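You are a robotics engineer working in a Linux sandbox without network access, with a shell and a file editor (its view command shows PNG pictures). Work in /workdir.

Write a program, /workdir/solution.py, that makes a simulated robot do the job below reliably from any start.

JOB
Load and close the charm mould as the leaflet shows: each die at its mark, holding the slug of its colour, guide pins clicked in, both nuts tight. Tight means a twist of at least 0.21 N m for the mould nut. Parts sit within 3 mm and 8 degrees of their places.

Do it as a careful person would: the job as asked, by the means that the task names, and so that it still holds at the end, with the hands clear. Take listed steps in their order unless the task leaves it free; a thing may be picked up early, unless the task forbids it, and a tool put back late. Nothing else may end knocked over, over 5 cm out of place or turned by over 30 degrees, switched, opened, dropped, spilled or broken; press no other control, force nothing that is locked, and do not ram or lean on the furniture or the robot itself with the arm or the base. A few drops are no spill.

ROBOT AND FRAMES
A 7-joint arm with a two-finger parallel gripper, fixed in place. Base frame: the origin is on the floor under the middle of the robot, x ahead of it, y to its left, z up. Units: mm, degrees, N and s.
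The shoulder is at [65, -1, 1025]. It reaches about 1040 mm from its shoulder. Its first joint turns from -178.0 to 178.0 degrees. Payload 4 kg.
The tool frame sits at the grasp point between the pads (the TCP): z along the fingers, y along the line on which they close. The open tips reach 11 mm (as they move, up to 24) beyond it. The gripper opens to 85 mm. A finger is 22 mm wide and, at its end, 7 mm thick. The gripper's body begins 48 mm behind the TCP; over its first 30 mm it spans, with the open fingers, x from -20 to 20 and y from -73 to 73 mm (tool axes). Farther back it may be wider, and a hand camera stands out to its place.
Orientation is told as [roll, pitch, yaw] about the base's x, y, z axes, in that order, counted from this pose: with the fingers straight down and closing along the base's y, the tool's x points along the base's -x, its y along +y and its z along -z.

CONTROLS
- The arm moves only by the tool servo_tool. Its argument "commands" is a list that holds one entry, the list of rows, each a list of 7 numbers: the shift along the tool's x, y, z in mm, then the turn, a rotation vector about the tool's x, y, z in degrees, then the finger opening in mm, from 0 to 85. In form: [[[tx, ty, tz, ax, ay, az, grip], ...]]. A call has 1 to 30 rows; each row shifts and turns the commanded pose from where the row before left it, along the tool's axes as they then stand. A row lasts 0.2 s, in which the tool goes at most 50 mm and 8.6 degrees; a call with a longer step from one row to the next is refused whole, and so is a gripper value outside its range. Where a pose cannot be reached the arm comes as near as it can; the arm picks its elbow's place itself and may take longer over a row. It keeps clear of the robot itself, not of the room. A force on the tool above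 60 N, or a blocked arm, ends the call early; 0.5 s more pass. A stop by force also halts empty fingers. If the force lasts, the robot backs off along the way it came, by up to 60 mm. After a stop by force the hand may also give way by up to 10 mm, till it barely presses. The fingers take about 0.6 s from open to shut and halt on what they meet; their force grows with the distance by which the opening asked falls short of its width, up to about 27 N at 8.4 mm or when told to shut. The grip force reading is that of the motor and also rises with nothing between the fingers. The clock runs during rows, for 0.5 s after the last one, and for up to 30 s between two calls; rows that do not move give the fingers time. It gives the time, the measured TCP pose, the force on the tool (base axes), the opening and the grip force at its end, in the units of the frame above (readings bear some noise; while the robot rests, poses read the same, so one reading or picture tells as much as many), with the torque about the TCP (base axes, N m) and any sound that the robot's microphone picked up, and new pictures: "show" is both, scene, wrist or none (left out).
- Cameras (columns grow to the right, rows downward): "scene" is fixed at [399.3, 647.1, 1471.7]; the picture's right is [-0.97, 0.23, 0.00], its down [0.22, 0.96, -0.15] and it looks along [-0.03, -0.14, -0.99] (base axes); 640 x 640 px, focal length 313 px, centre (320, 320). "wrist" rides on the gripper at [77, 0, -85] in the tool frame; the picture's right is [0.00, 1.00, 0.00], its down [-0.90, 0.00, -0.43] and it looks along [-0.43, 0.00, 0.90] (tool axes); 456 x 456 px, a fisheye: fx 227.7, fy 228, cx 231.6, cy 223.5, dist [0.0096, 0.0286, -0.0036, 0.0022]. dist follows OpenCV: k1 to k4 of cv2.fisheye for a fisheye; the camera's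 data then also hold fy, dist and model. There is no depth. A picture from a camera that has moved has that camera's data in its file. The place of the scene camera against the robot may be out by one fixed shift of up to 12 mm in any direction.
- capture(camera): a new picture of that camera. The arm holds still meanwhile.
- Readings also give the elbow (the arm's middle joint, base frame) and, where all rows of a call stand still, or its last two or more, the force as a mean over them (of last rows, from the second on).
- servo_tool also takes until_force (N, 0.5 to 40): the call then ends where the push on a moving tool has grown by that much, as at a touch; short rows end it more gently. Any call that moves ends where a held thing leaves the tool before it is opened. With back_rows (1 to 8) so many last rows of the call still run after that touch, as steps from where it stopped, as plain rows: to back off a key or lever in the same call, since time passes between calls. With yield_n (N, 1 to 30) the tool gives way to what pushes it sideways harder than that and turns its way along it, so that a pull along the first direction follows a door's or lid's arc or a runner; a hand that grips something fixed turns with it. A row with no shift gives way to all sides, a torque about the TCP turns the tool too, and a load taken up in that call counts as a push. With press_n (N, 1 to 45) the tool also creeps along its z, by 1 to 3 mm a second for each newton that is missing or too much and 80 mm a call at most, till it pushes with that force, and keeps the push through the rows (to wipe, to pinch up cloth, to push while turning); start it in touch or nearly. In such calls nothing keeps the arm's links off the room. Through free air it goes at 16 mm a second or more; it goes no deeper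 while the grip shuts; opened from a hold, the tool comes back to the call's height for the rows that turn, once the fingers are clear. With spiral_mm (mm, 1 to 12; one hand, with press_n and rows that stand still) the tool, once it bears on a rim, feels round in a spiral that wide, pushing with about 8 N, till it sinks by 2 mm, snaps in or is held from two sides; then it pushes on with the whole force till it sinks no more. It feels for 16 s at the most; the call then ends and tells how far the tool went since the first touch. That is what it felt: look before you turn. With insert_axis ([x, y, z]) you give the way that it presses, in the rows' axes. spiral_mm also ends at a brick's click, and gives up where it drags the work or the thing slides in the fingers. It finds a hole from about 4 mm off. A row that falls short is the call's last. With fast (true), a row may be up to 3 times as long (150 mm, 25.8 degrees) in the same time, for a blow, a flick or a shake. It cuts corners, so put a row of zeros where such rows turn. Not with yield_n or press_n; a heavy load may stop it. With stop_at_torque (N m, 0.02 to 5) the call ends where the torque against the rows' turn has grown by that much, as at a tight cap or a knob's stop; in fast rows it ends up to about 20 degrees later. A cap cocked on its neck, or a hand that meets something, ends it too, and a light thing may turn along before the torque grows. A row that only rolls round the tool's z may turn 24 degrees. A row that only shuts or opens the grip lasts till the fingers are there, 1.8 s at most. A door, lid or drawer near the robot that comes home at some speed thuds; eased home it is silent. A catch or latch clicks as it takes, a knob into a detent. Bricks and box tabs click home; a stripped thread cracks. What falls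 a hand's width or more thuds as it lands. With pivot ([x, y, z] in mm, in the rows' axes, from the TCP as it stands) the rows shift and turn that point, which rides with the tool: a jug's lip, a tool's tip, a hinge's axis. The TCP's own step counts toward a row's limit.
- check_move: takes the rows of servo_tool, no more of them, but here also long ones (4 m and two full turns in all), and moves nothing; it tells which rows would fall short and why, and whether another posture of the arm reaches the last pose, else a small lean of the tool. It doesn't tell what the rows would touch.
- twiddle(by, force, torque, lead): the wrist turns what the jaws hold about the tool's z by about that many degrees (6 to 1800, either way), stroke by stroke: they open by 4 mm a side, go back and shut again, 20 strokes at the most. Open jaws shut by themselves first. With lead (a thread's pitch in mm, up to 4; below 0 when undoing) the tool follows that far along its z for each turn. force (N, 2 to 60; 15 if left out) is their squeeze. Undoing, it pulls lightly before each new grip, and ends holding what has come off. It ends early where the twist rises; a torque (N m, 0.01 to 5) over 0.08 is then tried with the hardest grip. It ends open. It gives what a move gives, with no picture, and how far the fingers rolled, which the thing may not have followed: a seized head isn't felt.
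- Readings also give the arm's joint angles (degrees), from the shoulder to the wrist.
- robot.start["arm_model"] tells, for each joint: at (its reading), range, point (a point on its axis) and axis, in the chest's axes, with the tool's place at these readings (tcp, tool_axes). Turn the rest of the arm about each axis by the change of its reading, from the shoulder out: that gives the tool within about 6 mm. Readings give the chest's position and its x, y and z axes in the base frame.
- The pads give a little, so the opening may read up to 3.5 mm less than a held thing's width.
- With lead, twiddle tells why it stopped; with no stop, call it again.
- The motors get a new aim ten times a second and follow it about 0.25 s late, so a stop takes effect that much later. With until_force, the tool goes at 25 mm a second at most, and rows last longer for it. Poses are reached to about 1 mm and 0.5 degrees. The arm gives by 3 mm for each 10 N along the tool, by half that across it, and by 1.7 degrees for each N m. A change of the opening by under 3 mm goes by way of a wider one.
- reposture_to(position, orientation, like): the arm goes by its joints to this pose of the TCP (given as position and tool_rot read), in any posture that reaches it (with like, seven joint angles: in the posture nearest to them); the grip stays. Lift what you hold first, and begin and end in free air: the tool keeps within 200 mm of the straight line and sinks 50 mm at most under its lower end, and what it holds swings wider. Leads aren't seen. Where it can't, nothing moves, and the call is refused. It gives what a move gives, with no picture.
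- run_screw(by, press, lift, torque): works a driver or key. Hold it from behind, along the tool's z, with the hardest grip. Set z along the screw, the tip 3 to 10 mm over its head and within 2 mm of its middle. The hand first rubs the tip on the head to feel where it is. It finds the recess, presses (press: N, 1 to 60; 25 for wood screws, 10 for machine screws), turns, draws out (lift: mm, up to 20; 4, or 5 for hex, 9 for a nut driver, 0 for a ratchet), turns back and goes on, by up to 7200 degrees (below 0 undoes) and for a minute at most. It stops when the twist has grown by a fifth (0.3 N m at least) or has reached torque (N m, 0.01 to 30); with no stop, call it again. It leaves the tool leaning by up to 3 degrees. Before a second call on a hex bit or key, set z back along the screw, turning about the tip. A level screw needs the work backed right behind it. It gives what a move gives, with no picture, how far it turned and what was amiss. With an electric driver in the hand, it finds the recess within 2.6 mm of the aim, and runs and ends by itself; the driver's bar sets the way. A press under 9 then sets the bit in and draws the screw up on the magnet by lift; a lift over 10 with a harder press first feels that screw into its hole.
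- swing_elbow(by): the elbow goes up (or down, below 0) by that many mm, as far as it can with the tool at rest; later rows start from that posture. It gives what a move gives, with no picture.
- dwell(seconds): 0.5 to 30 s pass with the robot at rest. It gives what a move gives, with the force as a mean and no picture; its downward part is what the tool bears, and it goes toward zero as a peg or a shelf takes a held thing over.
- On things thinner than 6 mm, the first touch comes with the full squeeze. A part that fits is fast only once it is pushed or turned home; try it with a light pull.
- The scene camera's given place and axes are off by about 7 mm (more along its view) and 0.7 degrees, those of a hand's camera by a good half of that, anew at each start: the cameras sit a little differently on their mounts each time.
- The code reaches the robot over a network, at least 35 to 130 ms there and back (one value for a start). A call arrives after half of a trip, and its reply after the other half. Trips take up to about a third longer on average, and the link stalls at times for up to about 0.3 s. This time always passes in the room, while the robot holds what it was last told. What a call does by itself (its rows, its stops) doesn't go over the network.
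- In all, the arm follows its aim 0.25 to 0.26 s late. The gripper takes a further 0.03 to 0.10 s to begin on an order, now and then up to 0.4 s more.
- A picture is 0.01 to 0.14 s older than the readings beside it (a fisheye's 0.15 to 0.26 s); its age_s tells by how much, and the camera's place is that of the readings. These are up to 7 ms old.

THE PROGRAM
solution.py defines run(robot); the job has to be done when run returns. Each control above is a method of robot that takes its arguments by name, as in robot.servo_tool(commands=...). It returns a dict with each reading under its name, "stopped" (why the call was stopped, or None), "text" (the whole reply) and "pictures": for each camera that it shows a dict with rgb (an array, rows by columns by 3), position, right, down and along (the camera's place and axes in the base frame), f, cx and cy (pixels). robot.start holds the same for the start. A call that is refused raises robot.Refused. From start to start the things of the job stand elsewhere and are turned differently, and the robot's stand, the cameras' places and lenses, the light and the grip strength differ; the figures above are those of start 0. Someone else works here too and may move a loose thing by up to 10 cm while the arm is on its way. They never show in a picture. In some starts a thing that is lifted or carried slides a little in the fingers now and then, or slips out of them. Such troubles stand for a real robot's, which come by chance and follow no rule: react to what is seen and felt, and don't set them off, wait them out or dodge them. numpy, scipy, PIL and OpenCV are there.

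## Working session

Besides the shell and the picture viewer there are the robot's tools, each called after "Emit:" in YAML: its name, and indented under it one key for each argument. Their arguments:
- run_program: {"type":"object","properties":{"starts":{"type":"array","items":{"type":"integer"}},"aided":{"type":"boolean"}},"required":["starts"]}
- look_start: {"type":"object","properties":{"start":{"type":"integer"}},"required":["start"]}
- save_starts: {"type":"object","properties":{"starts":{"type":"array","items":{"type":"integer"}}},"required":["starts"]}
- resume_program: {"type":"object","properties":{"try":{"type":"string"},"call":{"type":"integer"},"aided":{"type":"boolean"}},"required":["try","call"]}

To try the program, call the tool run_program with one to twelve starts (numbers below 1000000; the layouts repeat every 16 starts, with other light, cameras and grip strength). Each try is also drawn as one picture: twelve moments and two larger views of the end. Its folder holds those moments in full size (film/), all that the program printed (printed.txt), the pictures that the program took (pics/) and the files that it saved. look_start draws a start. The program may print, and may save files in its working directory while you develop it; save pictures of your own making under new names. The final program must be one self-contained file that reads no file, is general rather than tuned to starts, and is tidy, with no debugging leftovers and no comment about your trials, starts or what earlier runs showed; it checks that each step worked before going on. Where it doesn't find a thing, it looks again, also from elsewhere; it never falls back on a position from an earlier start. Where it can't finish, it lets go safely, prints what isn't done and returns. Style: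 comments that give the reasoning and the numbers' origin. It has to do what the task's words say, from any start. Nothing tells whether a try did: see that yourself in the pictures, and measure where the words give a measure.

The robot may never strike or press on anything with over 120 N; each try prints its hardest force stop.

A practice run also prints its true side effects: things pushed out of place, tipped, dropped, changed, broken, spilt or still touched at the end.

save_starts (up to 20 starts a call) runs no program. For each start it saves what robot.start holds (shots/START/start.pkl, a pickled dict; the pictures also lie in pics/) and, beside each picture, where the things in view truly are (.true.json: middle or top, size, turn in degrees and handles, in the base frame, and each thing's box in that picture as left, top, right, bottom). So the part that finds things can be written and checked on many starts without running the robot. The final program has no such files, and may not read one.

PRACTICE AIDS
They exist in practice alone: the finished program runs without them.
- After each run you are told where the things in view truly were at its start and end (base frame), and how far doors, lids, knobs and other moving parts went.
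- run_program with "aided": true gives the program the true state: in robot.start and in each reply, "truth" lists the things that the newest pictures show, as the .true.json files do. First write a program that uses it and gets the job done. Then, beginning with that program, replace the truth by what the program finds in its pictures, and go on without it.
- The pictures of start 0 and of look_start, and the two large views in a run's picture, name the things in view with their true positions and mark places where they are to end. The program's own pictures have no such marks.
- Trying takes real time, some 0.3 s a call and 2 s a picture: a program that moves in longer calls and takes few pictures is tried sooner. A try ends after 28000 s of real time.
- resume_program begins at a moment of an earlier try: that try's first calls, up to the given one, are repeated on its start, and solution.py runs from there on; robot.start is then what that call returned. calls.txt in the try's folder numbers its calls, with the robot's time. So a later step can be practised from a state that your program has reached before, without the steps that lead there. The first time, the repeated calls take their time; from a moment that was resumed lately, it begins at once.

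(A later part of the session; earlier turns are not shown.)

```bash
cd /workdir/dev; cat src/e_search.py src/f_plan.py
```

```text
# ------------------------------------------------------------------------------------------- search

LIKELY, CERTAIN = 0.5, 0.68   # scores of fits: the kit's parts reach 0.6 to 0.95, look-alikes stay under 0.6
Blob = collections.namedtuple("Blob", "p cells lengthwise strength")


class Volume:
    """For a grid over the table, how well the views agree that a cell has each colour.

    The agreement is a geometric mean: it lets one of many views be blocked, but wants at least two.
    """

    STEP = 2.5

    def __init__(self, views, low, high, heights):
        self.views = views
        ticks = [heights] + [np.arange(low[k], high[k], self.STEP) for k in (1, 0)]
        self.points = np.stack(np.meshgrid(*map(np.float32, ticks), indexing="ij")[::-1], -1)
        count = np.zeros(self.points.shape[:3], np.float32)
        self.agreement = {colour: np.zeros_like(count) for colour in views[0].maps if colour != "clear"}
        for view, k in itertools.product(views, range(len(heights))):
            uv = view.project(self.points[k]).astype(np.float32)
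            seen = view.sample("clear", uv) > 0.99
            count[k] += seen
            for colour, total in self.agreement.items():
                total[k] += np.log(view.sample(colour, uv) + 0.08) * seen
        for total in self.agreement.values():
            total[:] = (np.exp(total / np.maximum(count, 1)) - 0.08) * (count >= 2)

    def blobs(self, colour, size, least):
        """The patches of about this size that stand out, the clearest first."""
        volume, sigma = self.agreement[colour], size / 4 / self.STEP
        near, far = (ndimage.gaussian_filter(volume, (0.8, s, s), mode="constant") for s in (sigma, 2.5 * sigma))
        bump = near - far
        cells = np.argwhere((bump == ndimage.maximum_filter(bump, (5, 7, 7))) & (bump > least))
        found = []
        for k, j, i in sorted(cells.tolist(), key=lambda cell: -bump[tuple(cell)])[:150]:
            patches, _ = ndimage.label(volume[k] > 0.5 * volume[k, j, i])
            patch = self.points[k][patches == patches[j, i]].astype(float)
            patch = patch[norm(patch - self.points[k, j, i]) < 70]
            lengthwise = np.linalg.svd(patch - patch.mean(0), full_matrices=False)[2][0]
            found.append(Blob(self.points[k, j, i].astype(float), patch, heading(lengthwise), bump[k, j, i]))
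        return found


def nearest(views, point):
    return sorted(views, key=lambda view: norm(view.camera.p - point))[:7]


def best_fit(kind, colour, poses, views, others, reaches=(5, 4), **options):
    """The thing that fits best when started from each of the poses."""
    tries = [Thing(kind, pose, colour) for pose in poses]
    views = nearest(views, poses[0].p)
    for thing in tries:
        fit(thing, views, others, reaches=reaches, **options)
    best = max(tries, key=lambda thing: thing.score)
    fit(best, views, others, reaches=(3, 2), **options)
    return best


def find_base(volume):
    """The base shows by its marks in a row, of which one may be missed; they also tell whose pocket is which."""
    marks = [(colour, blob.p) for colour in COLOURS for blob in volume.blobs(colour, 14, 0.02)[:30] if len(blob.cells) < 70]
    slots = np.array([[x, MARK_Y, 0] for x in POCKETS])
    guesses = []
    for (_, a), (_, b) in itertools.permutations(marks, 2):
        for i, j in ((0, 3), (0, 2), (1, 3)):
            if abs(norm((b - a)[:2]) - (POCKETS[j] - POCKETS[i])) < 6:
                R = turn(UP, heading(b - a))
                pose = Pose((a + b) / 2 - R @ (slots[i] + slots[j]) / 2, R)
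                votes = len({colour for colour, p in marks if norm((pose(slots) - p) * [1, 1, 0.5]).min() < 7})
                if votes >= 3:
                    guesses.append((votes, pose))
    found = []
    for _, pose in sorted(guesses, key=lambda guess: -guess[0])[:10]:
        found.append(best_fit(BASE, None, [pose], volume.views, (), tilt=(0.3, 0.3, 5)))
        if found[-1].score > 0.7:
            break
    base = max((base for base in found if base.score > 0.5), key=lambda base: base.score, default=None)
    if not base:
        raise Setback("the mould base is not to be seen")
    spots = base.pose(slots[:, None] + ring(5, 0, count=6))
    tints = {colour: sum(view.sample(colour, view.project(spots)).mean(1) for view in volume.views) for colour in COLOURS}
    base.marks = max(itertools.permutations(COLOURS), key=lambda order: sum(tints[c][k] for k, c in enumerate(order)))
    return base


def find_board(volume, table):
    """The rectangle of the board's size with the most wood inside it and the least around it."""
    wood, points = volume.agreement["wood"][0, ::2, ::2], volume.points[0, ::2, ::2]
    y, x = np.mgrid[-46:47, -46:47] * 2 * volume.STEP
    best = (-1, None)
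    for yaw in range(0, 180, 2):
        outside = (np.abs(np.dstack([x, y]) @ turn(UP, yaw)[:2, :2]) - BOARD.solids[0].half[:2]).max(-1)
        inner, outer = (outside > -25) & (outside < 0), (outside > 0) & (outside < 15)
        match = cv2.filter2D(wood, -1, inner / inner.sum() - outer / outer.sum(), borderType=cv2.BORDER_CONSTANT)
        if match.max() > best[0]:
            best = (match.max(), Pose([*points.reshape(-1, 3)[match.argmax(), :2], table + 4.5], turn(UP, yaw)))
    board = best_fit(BOARD, None, [best[1]], volume.views, (), shift=(9, 9, 1), tilt=(0.05, 0.05, 3))
    if board.score < 0.3:
        raise Setback("the board with the parts is not to be seen")
    return board


def standing_pins(places, views, others):
    """Pins fitted upright at each of the places, the best first."""
    pins = [best_fit(PIN, None, [Pose(p)], views, others, shift=(4, 4, 1), tilt=(1, 1, 1)) for p in places]
    return sorted(pins, key=lambda pin: -pin.score)


def socket_places(board):
    return [board.pose((x, y, 4.5 + PIN.top)) for x, y in SOCKETS]


def orient_board(board, views):
    """The pins in their sockets tell which end of the board is which."""
    ends = [Thing(BOARD, board.pose @ Pose((0, 0, 0), turn(UP, yaw))) for yaw in (0, 180)]
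    board.pose = max(ends, key=lambda end: sum(pin.score for pin in standing_pins(socket_places(end), views, [end]))).pose


def find_leaflet(cloud, table, views, toward):
    """The steep plane through most of the high feature points, and its end on the side of the point toward."""
    high = cloud[(cloud[:, 2] > table + 70) & (cloud[:, 2] < table + 290)]
    if len(high) < 20:
        return None
    trios = high[np.random.default_rng(0).integers(len(high), size=(600, 3))]
    normals = unit(np.cross(trios[:, 1] - trios[:, 0], trios[:, 2] - trios[:, 0]))
    on_plane = (np.abs(high @ normals.T - dot(normals, trios[:, 0])) < 4) & (np.abs(normals[:, 2]) < 0.6) & (norm(normals) > 0.5)
    points = high[on_plane[:, on_plane.sum(0).argmax()]]
    if len(points) < 20:
        return None
    middle = points.mean(0)
    normal = np.linalg.svd(points - middle, full_matrices=False)[2][2]
    across = unit(np.cross(normal, UP))
    across *= np.sign(across @ (toward - middle))
    upward = np.cross(across, normal)
    upward *= np.sign(upward[2])
    length, _, height = 2 * LEAFLET.solids[0].half
    # The print ends a little short of the sheet; the fit finds the edge itself.
    middle = middle + across * (np.percentile((points - middle) @ across, 97) - length / 2)
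    middle = middle + upward * ((table - middle[2]) / upward[2] + height / 2)
    R = np.c_[across, np.cross(upward, across), upward]
    return best_fit(LEAFLET, None, [Pose(middle + across * s, R) for s in range(0, 70, 10)], views, (),
                    shift=(10, 3, 3), tilt=(2, 0.5, 2), frame=R)


def lying_pins(volume, table):
    """Poses at which the views agree on streaks of a pin's size, the clearest first: steel has no colour to go by."""
    step, found = 1.5, []
    low, high = volume.points[0, 0, 0], volume.points[0, -1, -1]
    grid = np.dstack(np.meshgrid(np.arange(low[0], high[0], step), np.arange(low[1], high[1], step), 0.0)).astype(np.float32)
    window = np.dstack(np.mgrid[-32:33, -32:33][::-1]) * step
    # It lies on the table, the board, the loose plate or the base.
    for floor in (0, 9, 17, BASE_HEIGHT):
        grid[..., 2] = table + floor + PIN.width / 2
        streaks, total = 0, 0.3
        for view in volume.views:
            uv = view.project(grid)
            flat = np.sqrt(np.abs(view.sample("rgb", uv)))
            slope = (cv2.Sobel(flat, -1, 1, 0) + 1j * cv2.Sobel(flat, -1, 0, 1)) / 8
            weight = (view.sample("clear", uv) > 0.99) * (200 / np.maximum(norm(grid - view.camera.p), 200)) ** 2
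            # Squared as complex numbers, opposite slopes add up; those of wood grain stay under 0.025.
            streaks = streaks + weight * (slope ** 2).sum(-1) / ((np.abs(slope) ** 2).sum(-1) + 0.025 ** 2)
            total = total + weight
        for way in range(0, 180, 10):
            long, wide = np.abs(window @ turn(UP, way)[:2, :2]).transpose(2, 0, 1)
            on, beyond, beside = (long < 25) & (wide < 6), (np.abs(long - 40) < 8) & (wide < 6), (long < 25) & (np.abs(wide - 11) < 3)
            match = cv2.filter2D(np.float32(-(streaks / total * np.exp(-2j * np.radians(way))).real), -1,
                                 on / on.sum() - 0.7 * beyond / beyond.sum() - 0.2 * beside / beside.sum())
            found += [(match[j, i], Pose(grid[j, i], turn(UP, way) @ turn(Y, 90)))
                      for j, i in np.argwhere((match > 0.2) & (match == cv2.dilate(match, np.ones((15, 15)))))]
    poses = [pose for _, pose in sorted(found, key=lambda entry: -entry[0])[:400]]
    return [pose for k, pose in enumerate(poses) if all(norm((pose.p - better.p)[:2]) > 10 for better in poses[:k])]


def starting_poses(kind, blob, stance):
    """Where fits may start for a blob."""
    if kind in (PLATE, PIN) and stance != "standing":
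        return []
    if kind is PLATE:
        return [Pose(blob.cells.mean(0) - UP * z, turn(UP, blob.lengthwise)) for z in (10, 18) if len(blob.cells) > 60]
    if stance == "lying":
        return [Pose(blob.p, turn(UP, yaw) @ turn(Y, 90)) for yaw in range(0, 180 if kind.round else 360, 30)]
    places, tips, yaws = [blob.p], [np.eye(3)], [0] if kind.round else (0, 22, 45, 67)
    if stance == "beside":
        # A shadow or glare may draw a blob aside.
        places, yaws = blob.p + ring(14, 0, count=6)[1:], yaws[::2]
    if stance == "propped":
        tips = [turn(turn(UP, way) @ X, 20) for way in (0, 90, 180, 270)]
    return [Pose(place, tip @ turn(UP, yaw)) for place in places for tip in tips for yaw in yaws]


def overlap(thing, others):
    """How deep the thing's skin lies in any of the others, the deepest tenth aside."""
    skin = thing.pose(thing.kind.skin[::23])
    return max((-np.percentile(other.distance(skin), 10) for other in others), default=0.0)


def rest(thing, views, others, table):
    """Lays a part that is nearly level quite level, on the table or the board if it is that near to one.

    Fits tilt by up to 5 degrees on their own, while a part propped on the board's edge tilts by over 16.
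    """
    axis = thing.pose.R[:, 2]
    normals = [axis, unit(UP - axis * axis[2])] if thing.kind.round else thing.pose.R.T
    normal = max(normals, key=lambda normal: abs(normal[2]))
    tip = swing(normal * np.sign(normal[2]), UP)
    if norm(rotvec(tip)) > 9:
        return False
    thing.pose = thing.pose.turned(tip, thing.pose.p)
    gaps = thing.pose(thing.kind.corners)[:, 2].min() - table - np.array([0, 2 * BOARD.solids[0].half[2]])
    gap = gaps[np.abs(gaps).argmin()]
    if abs(gap) < 2:
        thing.pose += -UP * gap
    fit(thing, nearest(views, thing.pose.p), others, shift=(3, 3, 0.1 if abs(gap) < 2 else 2), tilt=(0.02, 0.02, 5), reaches=(3, 2))
    return True


def find_parts(volume, kind, colour, others, relief, count, doubt):
    """Up to count loose parts of a kind; doubt tells for a thing how much speaks for its being a look-alike."""
    def gap(pose):
        return relief.headroom(pose(kind.skin), 0)

    def promise(blob):
        spread = len(blob.cells) * (volume.STEP / kind.width) ** 2
        return blob.strength * np.exp(-5 * doubt(Thing(kind, Pose(blob.p)))) / (10 + spread)

    def starts(stance):
        if kind is PIN and stance == "lying":
            return [[pose] for pose in lying_pins(volume, relief.table)[:20]]
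        return [[pose if kind is PLATE else pose + -UP * gap(pose) for pose in starting_poses(kind, blob, stance)] for blob in blobs]

    blobs = sorted((blob for blob in volume.blobs(colour or kind.solids[-1].colour or "thin", kind.width, 0.05)
                    if all(other.distance(blob.p) > 0 for other in others if other.kind.radius < 50)), key=promise)[:-13:-1]
    found = []
    for stance in ("standing", "propped", "lying", "beside"):
        for poses in starts(stance):
            if poses and all(thing.distance(poses[0].p) > 3 for thing, plain in found if plain):
                # Glare may shift a blob by a fifth of the part's width.
                thing = best_fit(kind, colour, poses, volume.views, others, reaches=(max(kind.width // 3.4, 5), 5, 4))
                if kind is DIE:
                    # Only its bore tells which way up a die is, and a bore in glare shows weakly.
                    upset = best_fit(DIE, colour, [thing.pose @ Pose((0, 0, 0), turn(X, 180))], volume.views, others, reaches=())
                    thing = upset if upset.score > thing.score + 0.15 else thing
                sunk = relief.table - thing.pose(kind.corners)[:, 2].min()
                if thing.score > LIKELY and max(overlap(thing, others), sunk) < 3.5:
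                    level = rest(thing, volume.views, others, relief.table)
                    thing.score -= doubt(thing) + 0.1 * ramp(gap(thing.pose), 5, 12)
                    # Only a level part that fits well makes it needless to try the other stances.
                    found.append((thing, level and thing.score > CERTAIN))
        found.sort(key=lambda entry: -entry[0].score)
        found = [entry for k, entry in enumerate(found)
                 if all(better.distance(entry[0].pose.p) > 3 for better, _ in found[:k])]
        if sum(plain or thing.score > CERTAIN + 0.1 and stance != "standing" for thing, plain in found) >= count:
            break
    return [thing for thing, _ in found[:count] if thing.score > LIKELY]


# ----------------------------------------------------------------------------------------- planning

CRUISE = 60.0     # hand and load travel at least this far over the table: above any loose part
NUT_ROOM = 10.0   # opened by this much, the fingers pass midway between a nut and the guide pin beside it


class Relief:
    """The heights of all that stands on the table, on a 1 mm grid, widened by a few sideways gaps.

    A hand that clears it at a pose also clears it on the way straight down to that pose.
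    """

    GAPS = (1, 2, 4, 7, 12)
    COSTS = np.array([np.inf, 8.0, 2.5, 0.6, 0.15, 0.0])

    def __init__(self, things, table):
        self.table = table
        corners = np.vstack([thing.pose(thing.kind.corners)[:, :2] for thing in things])
        self.corner, self.size = corners.min(0) - 20, np.ptp(corners, axis=0).astype(int) + 40
        heights = np.full(self.size, table, np.float32)
        for thing in things:
            skin = thing.pose(thing.kind.skin)
            np.maximum.at(heights, self._cells(skin), skin[:, 2].astype(np.float32))
        self.levels = []
        for more in np.diff(np.r_[0, self.GAPS]):
            heights = cv2.dilate(heights, cv2.getStructuringElement(cv2.MORPH_ELLIPSE, (2 * more + 1, 2 * more + 1)))
            self.levels.append(heights)

    def _cells(self, points):
        cells = np.clip(points[..., :2] - self.corner + 0.5, 0, self.size - 1).astype(int)
        return cells[..., 0], cells[..., 1]

    def headroom(self, points, level):
        return (points[..., 2] - self.levels[level][self._cells(points)]).min(-1)

    def crowding(self, points):
        """A cost that grows as the gap round the points shrinks, infinite where they would touch."""
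        cells, level = self._cells(points), 0
        while level < len(self.GAPS) and (points[:, 2] - self.levels[level][cells]).min() > 0.4:
            level += 1
        return self.COSTS[level]

    def rise(self, points):
        """How far the points must go up to be moved about freely."""
        return max(self.table + CRUISE - points[:, 2].min(), 14 - self.headroom(points, -1), 0.0)


@functools.cache
def hand_points(*openings):
    """Points on the hand's surface at these openings: close on the fingers, wider and 4 mm out elsewhere."""
    points = []
    for k, piece in enumerate(hand_pieces(max(openings)) + hand_pieces(min(openings))[-4::2]):
        finger = piece[..., 2].max() > 0
        piece = piece + (0 if finger else 4) * np.sign(piece - piece.mean((0, 1, 2)))
        edges = [norm(np.diff(piece, axis=axis)).max() for axis in range(3)]
        ticks = [np.linspace(0, 1, int(edge / (2.5 if finger else 7)) + 2) for edge in edges]
        grid = np.einsum("ai,bj,ck,ijkx->abcx", *[np.c_[1 - t, t] for t in ticks], piece, optimize=True)
        shell = np.ones(grid.shape[:3], bool)
        shell[1:-1, 1:-1, 1:-1] = False
        points.append(grid[shell])
    return np.vstack(points)


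def pose_cost(arm, relief, pose, points, lift=70):
    """What speaks against a tool pose: strain on the arm, there and on the way in, a slant, and crowding."""
    slant = angle(pose.R[:, 2], -UP)
    if slant > 85:
        return np.inf
    cost = arm.strain(pose.p, pose.R) + (slant / 40) ** 2
    if np.isfinite(cost):
        cost += relief.crowding(pose(points))
    if np.isfinite(cost):
        cost += arm.strain(pose.p + UP * lift, pose.R)
    return float(cost)


def staleness(pose, tried):
    """Tool axes that were tried in vain cost more, so that another try is also another way."""
    return sum(2 * ramp(norm(rotvec(pose.R.T @ R)), 40, 0) for R in tried)


def alike(kind, pose, flips=False):
    """The poses in which a thing of this kind fills the same space."""
    step = 15 if kind.round else 90 if kind is DIE else 180
    sides = (0, 180) if flips and kind.round else (0,)
    return [pose @ Pose((0, 0, 0), turn(X, side) @ turn(UP, yaw)) for side in sides for yaw in range(0, 360, step)]


def lies(thing):
    return abs(thing.pose.R[2, 2]) < 0.6


def resting(kind, spot, R):
    """The pose with these axes in which a thing has its lowest point at the spot's height."""
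    return Pose(spot - UP * (kind.corners @ R[2]).min(), R)


def grips(kind, leans, bites=(1.0, 0.75)):
    """Tool poses in a thing's frame that close along its y, each with a cost for how little the pads cover."""
    tip = fingertip(kind.width)
    half = 4.0 if kind.round else 10.0
    strip = np.stack(np.meshgrid(np.linspace(-half, half, 9), 0, kind.top - np.linspace(0, kind.bite, 12)), -1).reshape(-1, 3)
    for lean in leans:
        R = hand_axes(0, lean)
        side = 1 if lean <= 0 else -1
        low_corner = R @ [11 * side, 0, tip]
        # Leaning, the pad's low corner has to come nearer to the thing's axis for the pad to cover that.
        places = {11} if lean == 0 else {5, 8} if abs(lean) < 40 else {-1, 2, 5, 8, 12}
        for aside, bite in itertools.product(places, bites):
            grip = Pose([-aside * side, 0, kind.top - bite * kind.bite] - low_corner, R)
            local = grip.inverse(strip)
            cover = np.mean((np.abs(local[:, 0]) <= 11.01) & (local[:, 2] <= tip + 0.01))
            if cover > 0.18:
                yield grip, 4 * (1 - cover) ** 2 + (1 - cover)


def plan_move(arm, relief, thing, seats, tried):
    """The cheapest way, if there is one, to take the thing to one of the seats: (its pose, grip, seat)."""
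    kind = thing.kind
    poses = alike(kind, thing.pose, flips=True)
    taking, leaving = hand_points(kind.width, kind.width + 11), hand_points(kind.width, kind.width + 7)
    present = arm.unwound_yaw(arm.aim)
    # A lying part is stood up by a hand that leans one way to take it and the other way to set it.
    slight, steep = (0, 12, -12, 22, -22, 33, -33), (45, -45, 57, -57, 68, -68)
    for leans in (steep, slight) if lies(thing) else (slight, steep):
        best = (np.inf, None)
        for grip, weakness in grips(kind, leans):
            picks, places = [pose @ grip for pose in poses], [seat @ grip for seat in seats]
            pick_costs = np.array([pose_cost(arm, relief, pose, taking) + staleness(pose, tried) for pose in picks])
            if weakness + pick_costs.min() >= best[0]:
                continue
            place_costs = np.array([pose_cost(arm, relief, pose, leaving) for pose in places])
            pick_yaws, place_yaws = (np.array([arm.unwound_yaw(pose) for pose in side]) for side in (picks, places))
            costs = (weakness + (pick_costs + np.abs(pick_yaws - present) / 500)[:, None] + place_costs
                     + np.abs(pick_yaws[:, None] - place_yaws) / 400)
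            i, j = np.unravel_index(costs.argmin(), costs.shape)
            if costs[i, j] < best[0]:
                best = (costs[i, j], (poses[i], grip, seats[j]))
        if best[1]:
            break
    return best[1]


def plan_shift(arm, relief, thing, spots, tried):
    """A way to move an awkward part to one of the roomy spots: (grip, its width, the tool's pose over the spot).

    Any two opposite sides will do. The part keeps its stance, but a die that is upside down is rolled onto its side.
    """
    kind = thing.kind
    roll = kind is DIE and thing.pose.R[2, 2] < -0.6
    picks = [(np.inf,)]
    for pose, (axis, width) in itertools.product(alike(kind, thing.pose), ((1, kind.width), (2, 2 * kind.top))):
        if abs(pose.R[2, axis]) < 0.14 and kind is not PLATE:
            # On the round side of a lying part the tips must pass its middle.
            depths = (4, 2.5) if kind.round and axis == 1 and lies(thing) else (4, 2, 0, -3)
            for yaw, lean, aside, depth in itertools.product((-90, 90), (45, -45) if roll else (0, 15, -15), range(-9, 10, 3), depths):
                R = hand_axes(heading(pose.R[:, axis]) + yaw, lean)
                pick = Pose(pose.p + R @ [aside, 0, depth - fingertip(width)], R)
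                cost = pose_cost(arm, relief, pick, hand_points(width, width + 8)) + staleness(pick, tried)
                picks.append((cost + (aside / 7) ** 2 - depth / 5, pick, width, lean))
    if np.isinf(min(pick[0] for pick in picks)):
        raise Setback(f"there is no room to grip the {thing}")
    _, pick, width, lean = min(picks, key=lambda pick: pick[0])
    grip, best = thing.pose.inverse @ pick, (np.inf, None)
    for spot, yaw in itertools.product(spots, range(0, 360, 30)):
        R = hand_axes(yaw, -lean if roll else lean) @ grip.R.T
        place = resting(kind, spot, R) @ grip
        # A lying part is next taken by a hand that leans toward its top, which is easiest toward the robot.
        cost = pose_cost(arm, relief, place, hand_points(width, width + 7)) - R[:2, 2] @ unit(arm.shoulder - spot)[:2]
        best = min(best, (cost, place), key=lambda option: option[0])
    if not best[1]:
        raise Setback(f"there is no room to set the {thing} down")
    return grip, width, best[1]


def plan_strokes(arm, relief, places):
    """The grip and the yaws, clockwise, that turn a nut at these places best.

    The nut grips like an octagon, so strokes of whole eighths of a turn keep the pads on its flats.
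    On its stud it stands over the narrower collar, so the tips may reach below it.
    """
    points = hand_points(NUT.width, NUT.width + NUT_ROOM)
    yaws = arm.bearing(places[0]) - 180 + np.arange(150, -151, -7.5)
    best = (0.0, None)
    for grip, weakness in grips(NUT, (0, 12, -12, 22, -22, 30, -30, 37, -37, 44, -44), bites=(1.0, 0.75, 1.3)):
        # An upright hand turns by its last joint alone, which is faster and keeps it better centred.
        ease = (2.0 if grip.R[2, 2] < -0.999 else -grip.R[2, 2]) / (1 + weakness)
        if ease * 30 ** 0.7 <= best[0]:
            continue
        costs = np.array([max(pose_cost(arm, relief, Pose(p, turn(UP, yaw)) @ grip, points, lift=15) for p in places)
                          for yaw in yaws])
        for steps in range(6, 31, 6):
            for first in range(len(yaws) - steps):
                span = slice(first, first + steps + 1)
                merit = ease * steps ** 0.7 / (1 + 0.2 * costs[span].mean())
                if costs[span].max() < 4.5 and merit > best[0]:
                    best = (merit, (grip, yaws[span]))
    if not best[1]:
        raise Setback("there is no room to turn the nut")
    return best[1]


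def plan_route(arm, relief, points, goal, hub):
    """Poses that carry the points of hand and load to above the goal, as low as is safe.

    The hand turns on the way, or else at one end or over the hub, whichever keeps it lowest.
    """
    start, best = arm.aim, (np.inf, None)
    hub = np.array([*hub[:2], max(start.p[2], goal.p[2])])
    for stops in ([], [Pose(start.p, goal.R)], [Pose(goal.p, start.R)], [Pose(hub, start.R), Pose(hub, goal.R)]):
        ends = [start, *stops, goal]
        poses = [start] + [pose for a, b in zip(ends, ends[1:]) for pose in arm.path(a, b, step=18, degrees=4)]
        rises = ndimage.maximum_filter1d([relief.rise(pose(points)) for pose in poses], 5)
        poses = [pose + UP * rise for pose, rise in zip(poses, rises)]
        strain = arm.strain(np.array([pose.p for pose in poses]), np.array([pose.R for pose in poses]))
        cost = len(poses) + max(pose.p[2] for pose in poses) / 2 + 10 * min(strain.max(), 4) + 60 * np.isinf(strain).sum()
        best = min(best, (cost, poses[:-1:2] + poses[-1:]), key=lambda option: option[0])
    return best[1]
```

```bash
cd /workdir/dev; cat src/g_bench.py
```

```text
# -------------------------------------------------------------------------------------------- bench

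# First views, all with the fingertips above the leaflet: the TCP's bearing and distance from the shoulder, the
# hand's yaw from that bearing, its lean, and a further tilt outward. Varied yaws and leans are what calibrates
# the camera; the first three lie close together so that the leaflet's print can be matched between them.
OVERVIEW = ((88, 560, -50, 0, 30), (83, 560, -45, 0, 30), (78, 560, -40, 0, 30), (45, 520, -45, -20, 0),
            (55, 560, -120, 0, 0), (50, 580, -190, 22, 0), (25, 500, -260, 0, 0))
OVERVIEW_HEIGHT = 1095.0
LENS = np.array([77.0, 0.0, -85.0])
KIT = {(PLATE, None): 1, **{(kind, colour): 1 for kind in (DIE, SLUG) for colour in COLOURS},
       (NUT, None): 2, (COLLAR, None): 2, (PIN, None): 2}


class Bench:
    """What is known of the table, and the moves that look at it and get about over it."""

    def __init__(self, robot):
        self.arm = Arm(robot)
        picture = robot.start["pictures"]["wrist"]
        axes = np.array([picture[key] for key in ("right", "down", "along")]).T
        self.mount = Pose((np.array(picture["position"]) - robot.start["position"]) @ axes)
        self.table = self.base = self.board = self.leaflet = None
        self.parts, self.first_views, self.first_parts = [], [], []
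        self.let_downs = []   # places where a part was thought to be and could not be taken
        self.held = self.held_width = self.in_hand = None

    def things(self, without=None):
        """All that stands on the table; what is home moves with the base."""
        for part in self.parts:
            if part.seat:
                part.pose = self.base.pose @ part.seat
        return [thing for thing in (self.base, self.board, self.leaflet, *self.parts)
                if thing and thing is not without and thing is not self.held]

    def relief(self, without=None):
        return Relief(self.things(without), self.table)

    def grips(self, width):
        """Whether the jaws stand at this width; the pads give by up to 3.5 mm."""
        return -3.5 < self.arm.width - width < 2.5

    def check(self, went=True):
        if self.held and not self.grips(self.held_width):
            raise Setback(f"the {self.held} slipped out")
        if not went:
            raise Setback(f"the arm was stopped: {self.arm.reply['stopped'] or 'out of reach'}")

    def look(self, poses=()):
        """Goes through the poses and takes a picture, after a rest: it may be 0.26 s old, and the arm as late."""
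        self.check(self.arm.follow(poses, still=2, show="wrist"))
        view = View(self.arm.reply, self.mount)
        if self.held:
            self.held.pose = view.tool @ self.in_hand
        return view

    def travel(self, goal, opening=None):
        """Goes up and across to the goal, or to as near above it as is roomy, and looks from there."""
        arm = self.arm
        points = hand_points(round(arm.width), round(opening or arm.width))[::3]
        if self.held:
            points = np.vstack([points, self.in_hand(self.held.kind.skin[::5])])
        route = plan_route(arm, self.relief(), points, goal, self.board.pose.p)
        if route[0].p[2] > arm.aim.p[2] + 3:
            self.check(arm.move(route[0], step=25))
        arm.square_elbow()
        if opening is not None:
            arm.opening = opening
        return self.look([pose for a, b in zip([arm.aim] + route[1:], route[1:]) for pose in arm.path(a, b)])

    def view_of(self, target, offset, yaw=None):
        """Looks at the target from about the offset, with the hand beside the line of sight."""
        arm, relief, points = self.arm, self.relief(), hand_points(6)[::3]
        yaw = arm.unwound_yaw(arm.aim) if yaw is None else arm.bearing(target) + yaw
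        best = (np.inf, None)
        for way, lean, inward in itertools.product(range(0, 360, 20), (-25, 0, 25), (0, 80)):
            R = hand_axes(way, lean)
            eye = offset + inward * unit((arm.shoulder - target) * [1, 1, 0])
            pose = Pose(target + eye - R @ LENS, R)
            rise = relief.rise(pose(points))
            pose += UP * rise
            # The fingers hide the picture from 30 degrees off the tool's axis on; it is sharpest at 25.
            cost = (arm.strain(pose.p, R) + (angle(-eye, R @ [-0.1, 0, 1]) / 25) ** 2 + rise / 20 + inward / 20
                    + abs(arm.unwound_yaw(pose) - yaw) / 80)
            best = min(best, (cost, pose), key=lambda option: option[0])
        if best[1] is None:
            raise Setback("there is no place to look from")
        return self.travel(best[1], opening=6)

    def views_round(self, target, height, ways):
        """Views from the sides, counted from the target's bearing, 25 degrees off the vertical."""
        return [self.view_of(target, height * (UP + 0.45 * turn(UP, self.arm.bearing(target) + way) @ X)) for way in ways]

    def overview(self, stations, aside):
        arm, views = self.arm, []
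        arm.opening = 6.0
        for bearing, distance, yaw, lean, tilt in stations:
            bearing += aside
            p = arm.shoulder + distance * turn(UP, bearing) @ X
            R = turn(turn(UP, bearing + 20) @ -Y, tilt) @ hand_axes(bearing + yaw, lean)
            arm.square_elbow()
            arm.move(Pose([*p[:2], OVERVIEW_HEIGHT], R), still=2, show="wrist")
            if arm.reply["pictures"]:
                views.append(View(arm.reply, self.mount))
        return views

    def close_views(self):
        """Views from about 210 mm up, round the board and over the base."""
        board = self.board.pose
        outward = board.R[:, 1] * np.sign(board.R[:, 1] @ (board.p - self.arm.shoulder))
        left = np.cross(UP, outward)
        views = [self.view_of(board.p + left * aside + outward * (across / 3 - 20), UP * 215 + outward * across * 0.8, yaw)
                 for aside, across, yaw in ((-140, -70, -260), (-130, 50, -190), (0, -80, -120), (20, 50, -180),
                                            (150, -80, -260), (170, 40, -150))]
        return views + [self.view_of(self.base.pose.p, UP * 200, -100)]

    def survey(self, aside):
        """The first look at everything."""
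        self.arm.shift(UP * max(OVERVIEW_HEIGHT - self.arm.aim.p[2], 1))
        wide = self.overview(OVERVIEW, aside)
        self.mount, cloud = calibrate(wide, self.mount)
        heights = cloud[:, 2]
        self.table = np.percentile(heights[np.abs(heights - np.median(heights)) < 45], 20)
        volume = Volume(wide, self.arm.shoulder[:2] - 150, self.arm.shoulder[:2] + 880, self.table + np.arange(6, 40, 4))
        self.base = find_base(volume)
        self.table = self.base.pose.p[2] - BASE_HEIGHT
        self.board = find_board(volume, self.table)
        self.leaflet = find_leaflet(cloud, self.table, wide, self.base.pose.p)
        close = self.close_views()
        views = wide + close
        self.mount, _ = calibrate(views, self.mount)
        fit(self.base, views, tilt=(0.3, 0.3, 3), reaches=(4, 3, 2))
        self.table = self.base.pose.p[2] - BASE_HEIGHT
        self.board.pose.p[2] = self.table + 4.5
        fit(self.board, views, shift=(9, 9, 0.1), tilt=(0.05, 0.05, 3))
        orient_board(self.board, views)
        self.parts = []
        self.search(self.volume(views[3:]))
        self.first_views, self.first_parts = close, [part.copy() for part in self.parts if part.score > part.kind.sure]

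    def volume(self, views):
        middles = np.array([self.base.pose.p[:2], self.board.pose.p[:2]])
        return Volume(views, middles.min(0) - 330, middles.max(0) + 330, self.table + np.arange(2, 75, 7))

    def doubt(self, thing):
        """Look-alikes lie far from the base and the board, are printed on the leaflet, or lay there already
        while the real parts were elsewhere."""
        p = thing.pose.p
        doubt = 0.2 * ramp(min(self.base.distance(p), self.board.distance(p)), 70, 220)
        doubt += 0.05 * sum(norm(p - place) < 12 for place in self.let_downs)
        if self.leaflet:
            doubt += 0.3 * ramp(self.leaflet.distance(p), 12, 6)
        known = [part for part in self.first_parts if str(part) == str(thing) and norm(part.pose.p - p) > 10]
        if thing.score and len(known) == KIT[thing.kind, thing.colour]:
            before = fit(thing.copy(), self.first_views, shift=(1, 1, 1), tilt=(2, 2, 2), reaches=(2, 2))
            doubt += 0.4 * ramp(before / thing.score, 0.6, 0.85)
        return doubt

    def search(self, volume):
        """Finds the parts of the kit that are not accounted for."""
        def lacking(kind, colour=None):
            return KIT[kind, colour] - sum(part.kind is kind and part.colour == colour for part in self.parts)

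        places = socket_places(self.board) + [self.base.pose((x, y, PIN.seat + 5)) for x, y in PIN_HOLES]
        pins = standing_pins([p for p in places if all(part.distance(p) > 0 for part in self.parts)], volume.views, self.things())
        self.parts += [pin for pin in pins[:lacking(PIN)] if pin.score > LIKELY]
        for kind, colour in KIT:
            if lacking(kind, colour):
                self.parts += find_parts(volume, kind, colour, self.things(), self.relief(), lacking(kind, colour), self.doubt)

    def take_stock(self, spot, attempt):
        """Looks at the spot and the whole bench, at each attempt from other sides, and finds again whatever has moved."""
        ways = 70 * attempt + np.array([-100, 100, 180])
        views = self.views_round(spot, 170, ways) + self.close_views()
        volume = self.volume(views)
        if not self.follow_base(views):
            self.find_base_again(volume)
        if fit(self.board, views, self.things(), shift=(9, 9, 0.1), tilt=(0.05, 0.05, 3)) < 0.25:
            way, self.board = self.board.pose.R[:, 0], find_board(volume, self.table)
            self.board.pose = max(alike(BOARD, self.board.pose), key=lambda pose: pose.R[:, 0] @ way)
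        for part in [part for part in self.parts if not part.seat]:
            fit(part, nearest(views, part.pose.p), self.things(), shift=(3, 3, 3), tilt=(5, 5, 5), reaches=(4, 3, 2))
            # A pin's outline fits nearly as well anywhere along its axis, so it is always sought anew.
            if part.score < part.kind.sure or part.kind is PIN:
                self.parts.remove(part)
            else:
                rest(part, views, self.things(), self.table)
        # What is missing or fits poorly is sought again, with views from farther out and from close by.
        known, spots = list(self.parts), [spot]
        self.search(volume)
        for wider in (True, False):
            poor = [part for part in self.parts if part not in known and part.score < part.kind.sure + 0.1]
            unseen = [part.pose.p for part in poor if norm((spots - part.pose.p)[:, :2]).min() > 40]
            wider &= bool(poor) or len(self.parts) < sum(KIT.values())
            if wider:
                middle = self.board.pose.p
                self.travel(Pose([*middle[:2], OVERVIEW_HEIGHT], hand_axes(self.arm.bearing(middle) - 120)))
                views += self.overview(OVERVIEW[2:], 8.0 * (attempt % 3 - 1))
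            for place in unseen[:2]:
                with contextlib.suppress(Setback):
                    spots.append(place)
                    views += self.views_round(place, 150, ways)
            if wider or unseen:
                self.parts = [part for part in self.parts if part not in poor]
                self.search(self.volume(views))

    def follow_base(self, views):
        """Measures the base near where it was: it is loose, and every touch may shift it a little."""
        before, hiding = self.base.pose, self.things(self.base) + [self.held] * bool(self.held)
        if fit(self.base, nearest(views, before.p), hiding, shift=(3, 3, 0.1), tilt=(0.05, 0.05, 1), reaches=(4, 2, 2)) > 0.6:
            return True
        starts = [before @ Pose((x, y, 0), turn(UP, yaw)) for x in (-6, 0, 6) for y in (-6, 0, 6) for yaw in (-2, 0, 2)]
        found = best_fit(BASE, None, starts, views, hiding, shift=(5, 5, 0.1), tilt=(0.05, 0.05, 2))
        self.base.pose = found.pose if found.score > 0.45 else before
        return found.score > 0.45

    def find_base_again(self, volume):
        """By its marks, or by the plate's handle once the plate covers them."""
        before = self.base.pose
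        if any(part.kind is PLATE and part.seat for part in self.parts):
            guesses = [Pose(blob.cells.mean(0), turn(UP, blob.lengthwise)) for blob in volume.blobs("dark", PLATE.width, 0.05)
                       if blob.p[2] > before.p[2] + PLATE.seat + 4 and norm(blob.p - before.p) < 170][:5]
        else:
            guesses = [find_base(volume).pose]
        for guess in guesses:
            pose = max(alike(BASE, guess), key=lambda pose: pose.R[:, 0] @ before.R[:, 0])
            self.base.pose = Pose([*pose.p[:2], before.p[2]], pose.R)
            if self.follow_base(volume.views):
                return
        self.base.pose = before
        raise Setback("the mould is not to be seen")
```

```bash
cd /workdir/dev; cat src/h_job.py
```

```text
# ---------------------------------------------------------------------------------------------- job

TRIES = 8
CATCH = 6.0       # how far over its seat a pin meets its catch
PITCH = 1.25
NUT_HOME = 46.8   # a nut's height over the base when it meets its collar on a level plate
TIGHT = 0.35      # the 0.21 N m asked for, and four times the torque sensor's noise


class Job(Bench):
    def __init__(self, robot):
        super().__init__(robot)
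        self.origin = None   # the tool's pose where the held thing was taken
        self.tried = []      # the tool's axes in the grips tried for the present step
        self.strokes = {}    # for each nut, the grip and the yaws with which it is turned

    # ---- taking and setting parts

    def take(self, thing, grip, width, room):
        """Grips the thing across this width, with the jaws opened wider by room, and lifts it."""
        arm = self.arm
        view = self.travel(thing.pose @ grip + UP * 45, opening=width + room)
        if fit(thing, [view], self.things(), shift=(3, 3, 0.1), tilt=(0.1, 0.1, 4)) < thing.kind.sure - 0.15:
            self.let_downs.append(thing.pose.p)
            raise Setback(f"the {thing} is not where it was")
        goal = thing.pose @ grip
        self.tried.append(goal.R)
        bite = thing.pose(thing.kind.corners)[:, 2].max() - goal(hand_points(width))[:, 2].min()
        self.check(arm.settle(goal + UP * (bite + 8)))
        self.check(arm.shift(UP * (goal.p - arm.pose.p), until_force=5, still=1))
        arm.grip(0)
        if not self.grips(width):
            arm.grip(max(arm.width, width) + 8)
            self.let_downs.append(thing.pose.p)
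            raise Setback(f"the jaws did not close on the {thing}")
        self.held, self.held_width, self.origin = thing, width, arm.pose
        # The pads centre and square what they hold.
        self.in_hand = Pose(arm.pose.inverse(thing.pose.p) * [1, 0, 1], grip.R.T)
        self.check(arm.shift(UP * 24, step=8))

    def put_down(self, place):
        """Sets the held thing down by feel, with the tool at about this pose."""
        self.travel(place + UP * 25)
        self.arm.settle(place + UP * 18)
        if self.held.kind is PIN and not lies(self.held):
            self.lower(place)
        else:
            self.arm.shift(-UP * 24, step=4, until_force=3.5)
        self.let_go()

    def set_aside(self, thing, relief):
        """Moves an awkward part to where the board is roomiest, and if it lies, stands it up there if it can."""
        kind = thing.kind
        spots = [self.board.pose((x, y, 4.5)) for x in range(-140, 91, 33) for y in (-50, 0, 50)]
        others = [other for other in self.things(thing) if other is not self.board]
        spots = sorted(spots, key=lambda spot: -min(other.distance(spot) for other in others))[:4]
        # Let go 25 degrees short of upright, a squat part drops onto its foot, and the hand need not lean so far.
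        stands = [resting(kind, spot, turn(UP, yaw) @ turn(Y, tip)) for spot in spots for yaw in range(0, 360, 30) for tip in (-25, 25)]
        plan = lies(thing) and kind is not PIN and plan_move(self.arm, relief, thing, stands, self.tried)
        if plan:
            thing.pose, grip, stand = plan
            width, place = kind.width, stand @ grip
        else:
            grip, width, place = plan_shift(self.arm, relief, thing, spots, self.tried)
        self.take(thing, grip, width, room=11 if plan else 8)
        self.put_down(place)
        raise Setback(f"the {thing} had to be set aside first")

    def fetch(self, thing, seat):
        """Takes the thing in a grip that also suits its seat, and returns the seat as turned for that grip."""
        relief, seats = self.relief(thing), alike(thing.kind, self.base.pose @ seat)
        # A pin cannot be stood up first, so it goes from lying straight into its hole.
        plan = (thing.kind is PIN or not lies(thing)) and plan_move(self.arm, relief, thing, seats, self.tried)
        if not plan:
            self.set_aside(thing, relief)
        thing.pose, grip, seat = plan
        self.take(thing, grip, thing.kind.width, room=11)
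        return self.base.pose.inverse @ seat

    def check_grip(self, view):
        """Measures the held thing. The camera rides with it and can hardly tell depth from tilt, so the place
        known from the grip stands unless a slide explains the picture much better."""
        thing = self.held
        frame = np.c_[np.cross(view.tool.R[:, 1], UP), view.tool.R[:, 1], UP]
        steady = best_fit(thing.kind, thing.colour, [thing.pose], [view], (), frame=frame, shift=(0.15, 0.1, 0.1), tilt=(0.02,) * 3)
        slid = best_fit(thing.kind, thing.colour, [thing.pose + -UP * by for by in (0, 3, 6)], [view], (), frame=frame,
                        shift=(0.15, 0.1, 4), tilt=(0.02, 1, 0.02))
        pixels = norm(view.project(slid.pose(thing.kind.corners)) - view.project(steady.pose(thing.kind.corners))).max()
        thing.pose = (slid if slid.score > steady.score + 0.2 and pixels > 2.5 else steady).pose
        self.in_hand = view.tool.inverse @ thing.pose

    def check_base(self, view):
        if not self.follow_base([view]):
            raise Setback("the base is not where it was")

    def bring(self, seat):
        """Holds the thing just over its seat, and returns the tool's pose for it to sit there."""
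        arm, kind = self.arm, self.held.kind

        def goal():
            return self.base.pose @ seat @ self.in_hand.inverse

        # The plate would hide the whole base, so with it the look is taken from the side.
        across = self.base.pose.R[:, 1]
        aside = across * np.sign(across @ (self.board.pose.p - self.base.pose.p)) * (105 if kind is PLATE else 0)
        view = self.travel(goal() + UP * (kind.depth + 14) + aside)
        self.check_grip(view)
        self.check_base(view)
        if kind is PLATE:
            self.check(arm.move(goal() + UP * (kind.depth + 14), step=20))
        elif arm.aim.p[2] > goal().p[2] + kind.depth + 20 and goal()(LENS)[2] > self.base.pose.p[2] + 70:
            # A nearer look is truer, unless a steep lean brings the camera down to a grazing angle.
            self.check_base(self.look(arm.path(arm.aim, goal() + UP * (kind.depth + 10), step=20)))
        self.check(arm.settle(goal() + UP * (kind.depth + 3)))
        return goal()

    def wiggle(self, radius):
        """Presses lightly while circling and rocking, till four holes all find their pins and studs."""
        start = self.arm.aim
        poses = [(start + radius * np.sqrt(s) * (turn(UP, 1080 * s) @ X)).turned(turn(UP, 0.8 * np.sin(10 * np.pi * s)), start.p)
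                 for s in np.linspace(0, 1, 26, endpoint=False)]
        self.arm.press(2.5, -UP, poses + [start])

    def lower(self, goal):
        """Lowers the held thing by feel, and returns how far short of the goal it stays."""
        arm, kind = self.arm, self.held.kind

        def short():
            self.check()
            return arm.pose.p[2] - goal.p[2]

        def sink(newtons):
            arm.shift(-UP * (short() + 3), step=4, until_force=newtons)

        sink(3.5)
        if kind is PLATE:
            for radius in (1.2, 2, 3, 2):
                if short() > 2:
                    self.wiggle(radius)
        else:
            on_rim = CATCH + 2 if kind is PIN else 0.6 * kind.depth
            if short() > on_rim:
                # A near miss slides in over the chamfers.
                arm.press(6, -UP)
                sink(3.5)
            # A pin that has only slid up between the pads would topple when let go.
            if short() > on_rim and not arm.feel_for_hole() and kind is PIN:
                return kind.depth
        if kind is not PIN and short() > 2:
            sink(8)
        return short()

    def let_go(self):
        """Opens a little, rises and looks back."""
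        arm, thing = self.arm, self.held
        thing.pose, self.held = arm.pose @ self.in_hand, None
        arm.grip(self.held_width + 7)
        return self.look(arm.path(arm.aim, arm.aim + UP * (thing.kind.bite + 30), step=15))

    def insert(self, seat):
        arm, thing = self.arm, self.held
        for _ in range(3):
            goal = self.bring(seat)
            short = self.lower(goal)
            if thing.kind is PIN and short < CATCH + 2:
                # The catch takes about 14 N; the pin starts to slide in the pads at about as much.
                arm.shift(-UP * (short + 10), step=2, until_force=16, still=1)
                return self.let_go()
            if short < 2.5:
                return self.let_go()
            self.check(arm.shift(UP * (thing.kind.depth + 12 - short), step=6))
        raise Setback(f"the {thing} does not go in")

    def touch(self, top, axes, opening, newtons):
        """Comes down on a small top with the fingertips' lowest edge, and returns the height at which they stop."""
        arm = self.arm
        edge = axes @ [-11 * np.clip(axes[2, 0] / 0.15, -1, 1), 0, fingertip(opening)]
        arm.grip(opening)
        self.check(arm.settle(Pose(top + UP * 7 - edge, axes)))
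        if not arm.shift(-UP * 18, step=3, until_force=3):
            arm.press(newtons, -UP)
        height = arm.pose.p[2] + edge[2]
        # Stretched out, the arm gives by up to 1 mm a newton.
        self.check(arm.move(Pose(top + UP * (7 + newtons) - edge, axes), step=15))
        return height

    def push_home(self, pin, seat):
        """Clicks in a pin that stands on its catch."""
        top = self.base.pose(seat([0, 0, PIN.top]))
        axes = min((hand_axes(yaw, lean) for yaw in range(0, 360, 30) for lean in (0, 22, 33)),
                   key=lambda R: pose_cost(self.arm, self.relief(pin), Pose(top - R[:, 2] * 24, R), hand_points(0)))
        self.check_base(self.travel(Pose(top + UP * 25 - axes[:, 2] * 24, axes), opening=0))
        top = self.base.pose(seat([0, 0, PIN.top + 4]))
        height = self.touch(top, axes, 0, 22)
        if "snap" not in self.arm.heard and abs(height - top[2] + 4) > 1.5:
            raise Setback("the pin does not click in")
        pin.pose = self.base.pose @ seat
        return self.look()

    def misfit(self, thing, seat):
        """How far the thing is from its seat, sideways and upward, and by how many degrees it tilts."""
        off = (self.base.pose @ seat).inverse @ thing.pose
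        return norm(off.p[:2]), off.p[2], min(angle(off.R[:, 2], way) for way in (UP, -UP))

    def confirm(self, thing, seat, view):
        """Makes sure by a picture, or in doubt by three, that the thing sits in its seat."""
        self.check_base(view)
        views = [view]
        for ways in ((), (-110, 110)):
            views += self.views_round(self.base.pose(seat.p), 130, ways)
            # Colour is no help here: a slug stands in a die of its own colour.
            seen = best_fit(thing.kind, None, [self.base.pose @ seat], views, self.things(thing), shift=(0.5, 0.5, 1), tilt=(1, 1, 1))
            aside, above, tilt = self.misfit(seen, seat)
            thing.pose = seen.pose
            if seen.score > thing.kind.sure - 0.2 and aside < 2.5 and abs(above) < 2.8 and tilt < 6:
                thing.seat = seat
                return
        raise Setback(f"the {thing} does not sit in its place")

    def install(self, kind, colour, x, y):
        seat = Pose((x, y, kind.seat))
        loose = [part for part in self.parts if part.kind is kind and part.colour == colour and not part.seat]
        if not loose:
            raise Setback(f"the {Thing(kind, seat, colour)} is not to be seen")
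        thing = min(loose, key=lambda part: self.misfit(part, seat)[0])
        aside, above, tilt = self.misfit(thing, seat)
        self.arm.heard = ""
        if aside < 2.5 and tilt < 6 and above < (CATCH + 2 if kind is PIN else 2.5):
            view = self.view_of(thing.pose.p, UP * 150)
        else:
            seat = self.fetch(thing, seat)
            view = self.insert(seat)
        if kind is PIN and "snap" not in self.arm.heard:
            view = self.push_home(thing, seat)
        self.confirm(thing, seat, view)

    # ---- the nuts

    def nut_at(self, stud):
        return next((part for part in self.parts if part.kind is NUT and part.seat and norm(part.seat.p[:2] - stud) < 1), None)

    def reach_nut(self, nut):
        """Goes to over the nut, turned as in the middle of a stroke."""
        places = [self.base.pose([*nut.seat.p[:2], z]) for z in (NUT.seat, NUT_HOME - 1)]
        if nut not in self.strokes:
            self.strokes[nut] = plan_strokes(self.arm, self.relief(nut), places)
        grip, yaws = self.strokes[nut]
        self.check_base(self.travel(Pose(places[0] + UP * 25, turn(UP, yaws.mean())) @ grip, opening=NUT.width + NUT_ROOM))

    def play(self, nut):
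        """Feels how far the nut still has to go: the tips come down on the stud, and then astride it on the nut.

        A tip that catches on the stud makes the nut seem high, so a height above the counted one is felt again.
        """
        heights = []
        while len(heights) < 2 and min(heights, default=np.inf) > nut.seat.p[2] + 0.8:
            self.reach_nut(nut)
            grip, yaws = self.strokes[nut]
            axes = turn(UP, yaws.mean()) @ grip.R
            stud = self.base.pose([*nut.seat.p[:2], STUD_TOP])
            shows = self.touch(stud + UP * 2, axes, 0, 3) - self.touch(stud - UP * 2, axes, 18, 3)
            heights.append(STUD_TOP - shows - NUT.top)
        if min(heights) < NUT_HOME - 4:
            nut.seat = None
            raise Setback("the nut is not on its stud")
        nut.seat.p[2] = min(heights)
        return nut.seat.p[2] - NUT_HOME

    def screw(self, nut, degrees):
        """Turns the nut down by so many degrees (up, below 0). If it gets tight, returns after how many it did."""
        arm = self.arm
        self.reach_nut(nut)
        grip, yaws = self.strokes[nut]
        way, first = (1, yaws[0]) if degrees > 0 else (-1, yaws[-1])
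        centre = self.base.pose(nut.seat.p)
        # An upright hand only rolls, which it may do three times as fast while the nut runs free.
        fast = bool(grip.R[2, 2] < -0.999 and abs(degrees) > 200)

        def hold(turned):
            return Pose(centre - UP * way * PITCH * turned / 360, turn(UP, first - way * turned)) @ grip

        def arc(start, end, lift=0):
            count = int(abs(end - start) / (22.6 if fast else 7.6)) + 1
            return [hold(turned) + UP * lift for turned in np.linspace(start, end, count + 1)[1:]]

        def yield_sideways():
            # The arm gives by 0.15 mm a newton; the side force points to the stud's true place.
            centre[:2] += 0.06 * np.array(arm.reply["contact_force"])[:2]

        self.check(arm.move(hold(0) + UP * 14, step=20, still=1))
        done, twist = 0.0, 0.0
        while done < abs(degrees) - 5 and twist < TIGHT:
            self.check(arm.move(hold(0), until_force=6))
            arm.grip(0)
            if not self.grips(NUT.width):
                arm.grip(NUT.width + NUT_ROOM)
                raise Setback("the jaws did not close on the nut")
            yield_sideways()
            turned = span = min(np.ptp(yaws), abs(degrees) - done)
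            if not arm.follow(arc(0, span), fast=fast, stop_at_torque=0.22 if way > 0 else 2.0):
                self.check("torque" in str(arm.reply["stopped"]))
                # A stop tells only of a peak in passing: go on in small steps and read the twist at rest.
                turned = wrap(way * (first - heading((arm.aim @ grip.inverse).R[:, 0])) - 120) + 120
                while turned < span and twist < TIGHT:
                    turned += 2.5 if twist > 0.15 else 5
                    self.check(arm.follow([hold(turned)], still=1))
                    twist = way * arm.twist(centre)
            yield_sideways()
            arm.grip(NUT.width + NUT_ROOM)
            done += turned
            # Going back above the nut, the fingers cannot brush it and undo the stroke.
            back = arc(turned, 0, 14) if done < abs(degrees) - 5 and twist < TIGHT else []
            self.check(arm.follow([hold(turned) + UP * 14] + back, fast=fast))
            nut.seat.p[2] = max(nut.seat.p[2] - way * PITCH * turned / 360, NUT_HOME - 1)
            centre[2] = self.base.pose(nut.seat.p)[2]
        self.check(arm.shift(UP * 14))
        return done if twist >= TIGHT else None

    def run_down(self, stud):
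        """Sets a nut on the stud and spins it down till it almost meets its collar.

        The plate rests only on the slugs, so one nut alone would tip it and lift its other end.
        """
        fresh = not self.nut_at(stud)
        if fresh:
            self.install(NUT, None, *stud)
        nut = self.nut_at(stud)
        play = NUT.seat - NUT_HOME if fresh else self.play(nut)
        for _ in range(4):
            if -0.4 < play < 1.7 or self.screw(nut, 360 * (play - 0.8) / PITCH) is not None:
                return
            play = self.play(nut)
        raise Setback("the nut does not run down")

    def tighten(self):
        """Tightens the nuts by turns, a little at a time, till neither gives any more, and feels that the plate is level."""
        for _ in range(3):
            nuts = sorted(map(self.nut_at, STUDS), key=lambda nut: -nut.seat.p[2])
            firm = 0
            for nut in nuts * 10:
                turned = self.screw(nut, 135)
                firm = 0 if turned is None else firm + 1 if turned < 30 else 1
                if firm == 2:
                    break
            else:
                raise Setback("the nuts do not get tight")
            plays = {nut: self.play(nut) for nut in nuts}
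            low, high = sorted(plays, key=plays.get)
            if plays[high] < 2.0:
                return
            # The plate has rocked about an outer slug, whose distances from the studs are about as 1 to 5.
            for nut, back in ((high, 0.6), (low, plays[high] / 5 + 0.5)):
                self.screw(nut, -360 * back / PITCH)
            for nut in (low, high):
                self.run_down(nut.seat.p[:2])
        raise Setback("the plate does not get level")

    # ---- the whole

    def free_hand(self):
        """Puts back what is held, and lifts the hand clear of all that stands on the table."""
        arm = self.arm
        arm.aim = arm.pose
        if self.held and self.grips(self.held_width):
            self.put_down(self.origin)
        self.held = None
        lowest = arm.pose(hand_points(round(arm.width)))[:, 2].min()
        arm.shift(UP * max(self.table + 100 - lowest, 1), step=20)

    def persist(self, step, *arguments):
        """Does a step; after a setback it frees the hand, looks the table over and tries again."""
        self.tried = []
        for attempt in range(TRIES):
            try:
                if attempt:
                    spot = np.array([*self.arm.pose([0, 0, 24])[:2], self.table + 10])
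                    self.free_hand()
                    self.take_stock(spot, attempt - 1)
                    self.strokes = {}
                return step(*arguments)
            except (Setback, self.arm.robot.Refused) as setback:
                print(f"Setback: {setback}.")
        raise Setback("no try worked")

    def steps(self):
        """The leaflet's steps in their order."""
        pockets = list(zip(self.base.marks, POCKETS))
        steps = [(f"the {colour} {kind.name}", self.install, kind, colour, x, 0) for kind in (DIE, SLUG) for colour, x in pockets]
        for kind, places in ((PIN, PIN_HOLES), (PLATE, [(0, 0)]), (COLLAR, STUDS)):
            steps += [(f"a {kind.name}", self.install, kind, None, *place) for place in places]
        return steps + [("a nut", self.run_down, stud) for stud in STUDS] + [("tightening the nuts", self.tighten)]

    def work(self):
        for aside in (0, -12, 12, -30):
            try:
                self.survey(aside)
                break
            except Setback as setback:
                print(f"Setback: {setback}.")
        else:
            print("Nothing is done: the mould and its parts were not found.")
            return
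        steps = self.steps()
        try:
            while steps:
                self.persist(*steps[0][1:])
                steps.pop(0)
        except Setback:
            print("Not done:", ", ".join(step[0] for step in steps) + ".")
        try:
            self.free_hand()
        except Setback:
            self.arm.grip(self.arm.width + 10)


def run(robot):
    Job(robot).work()
```

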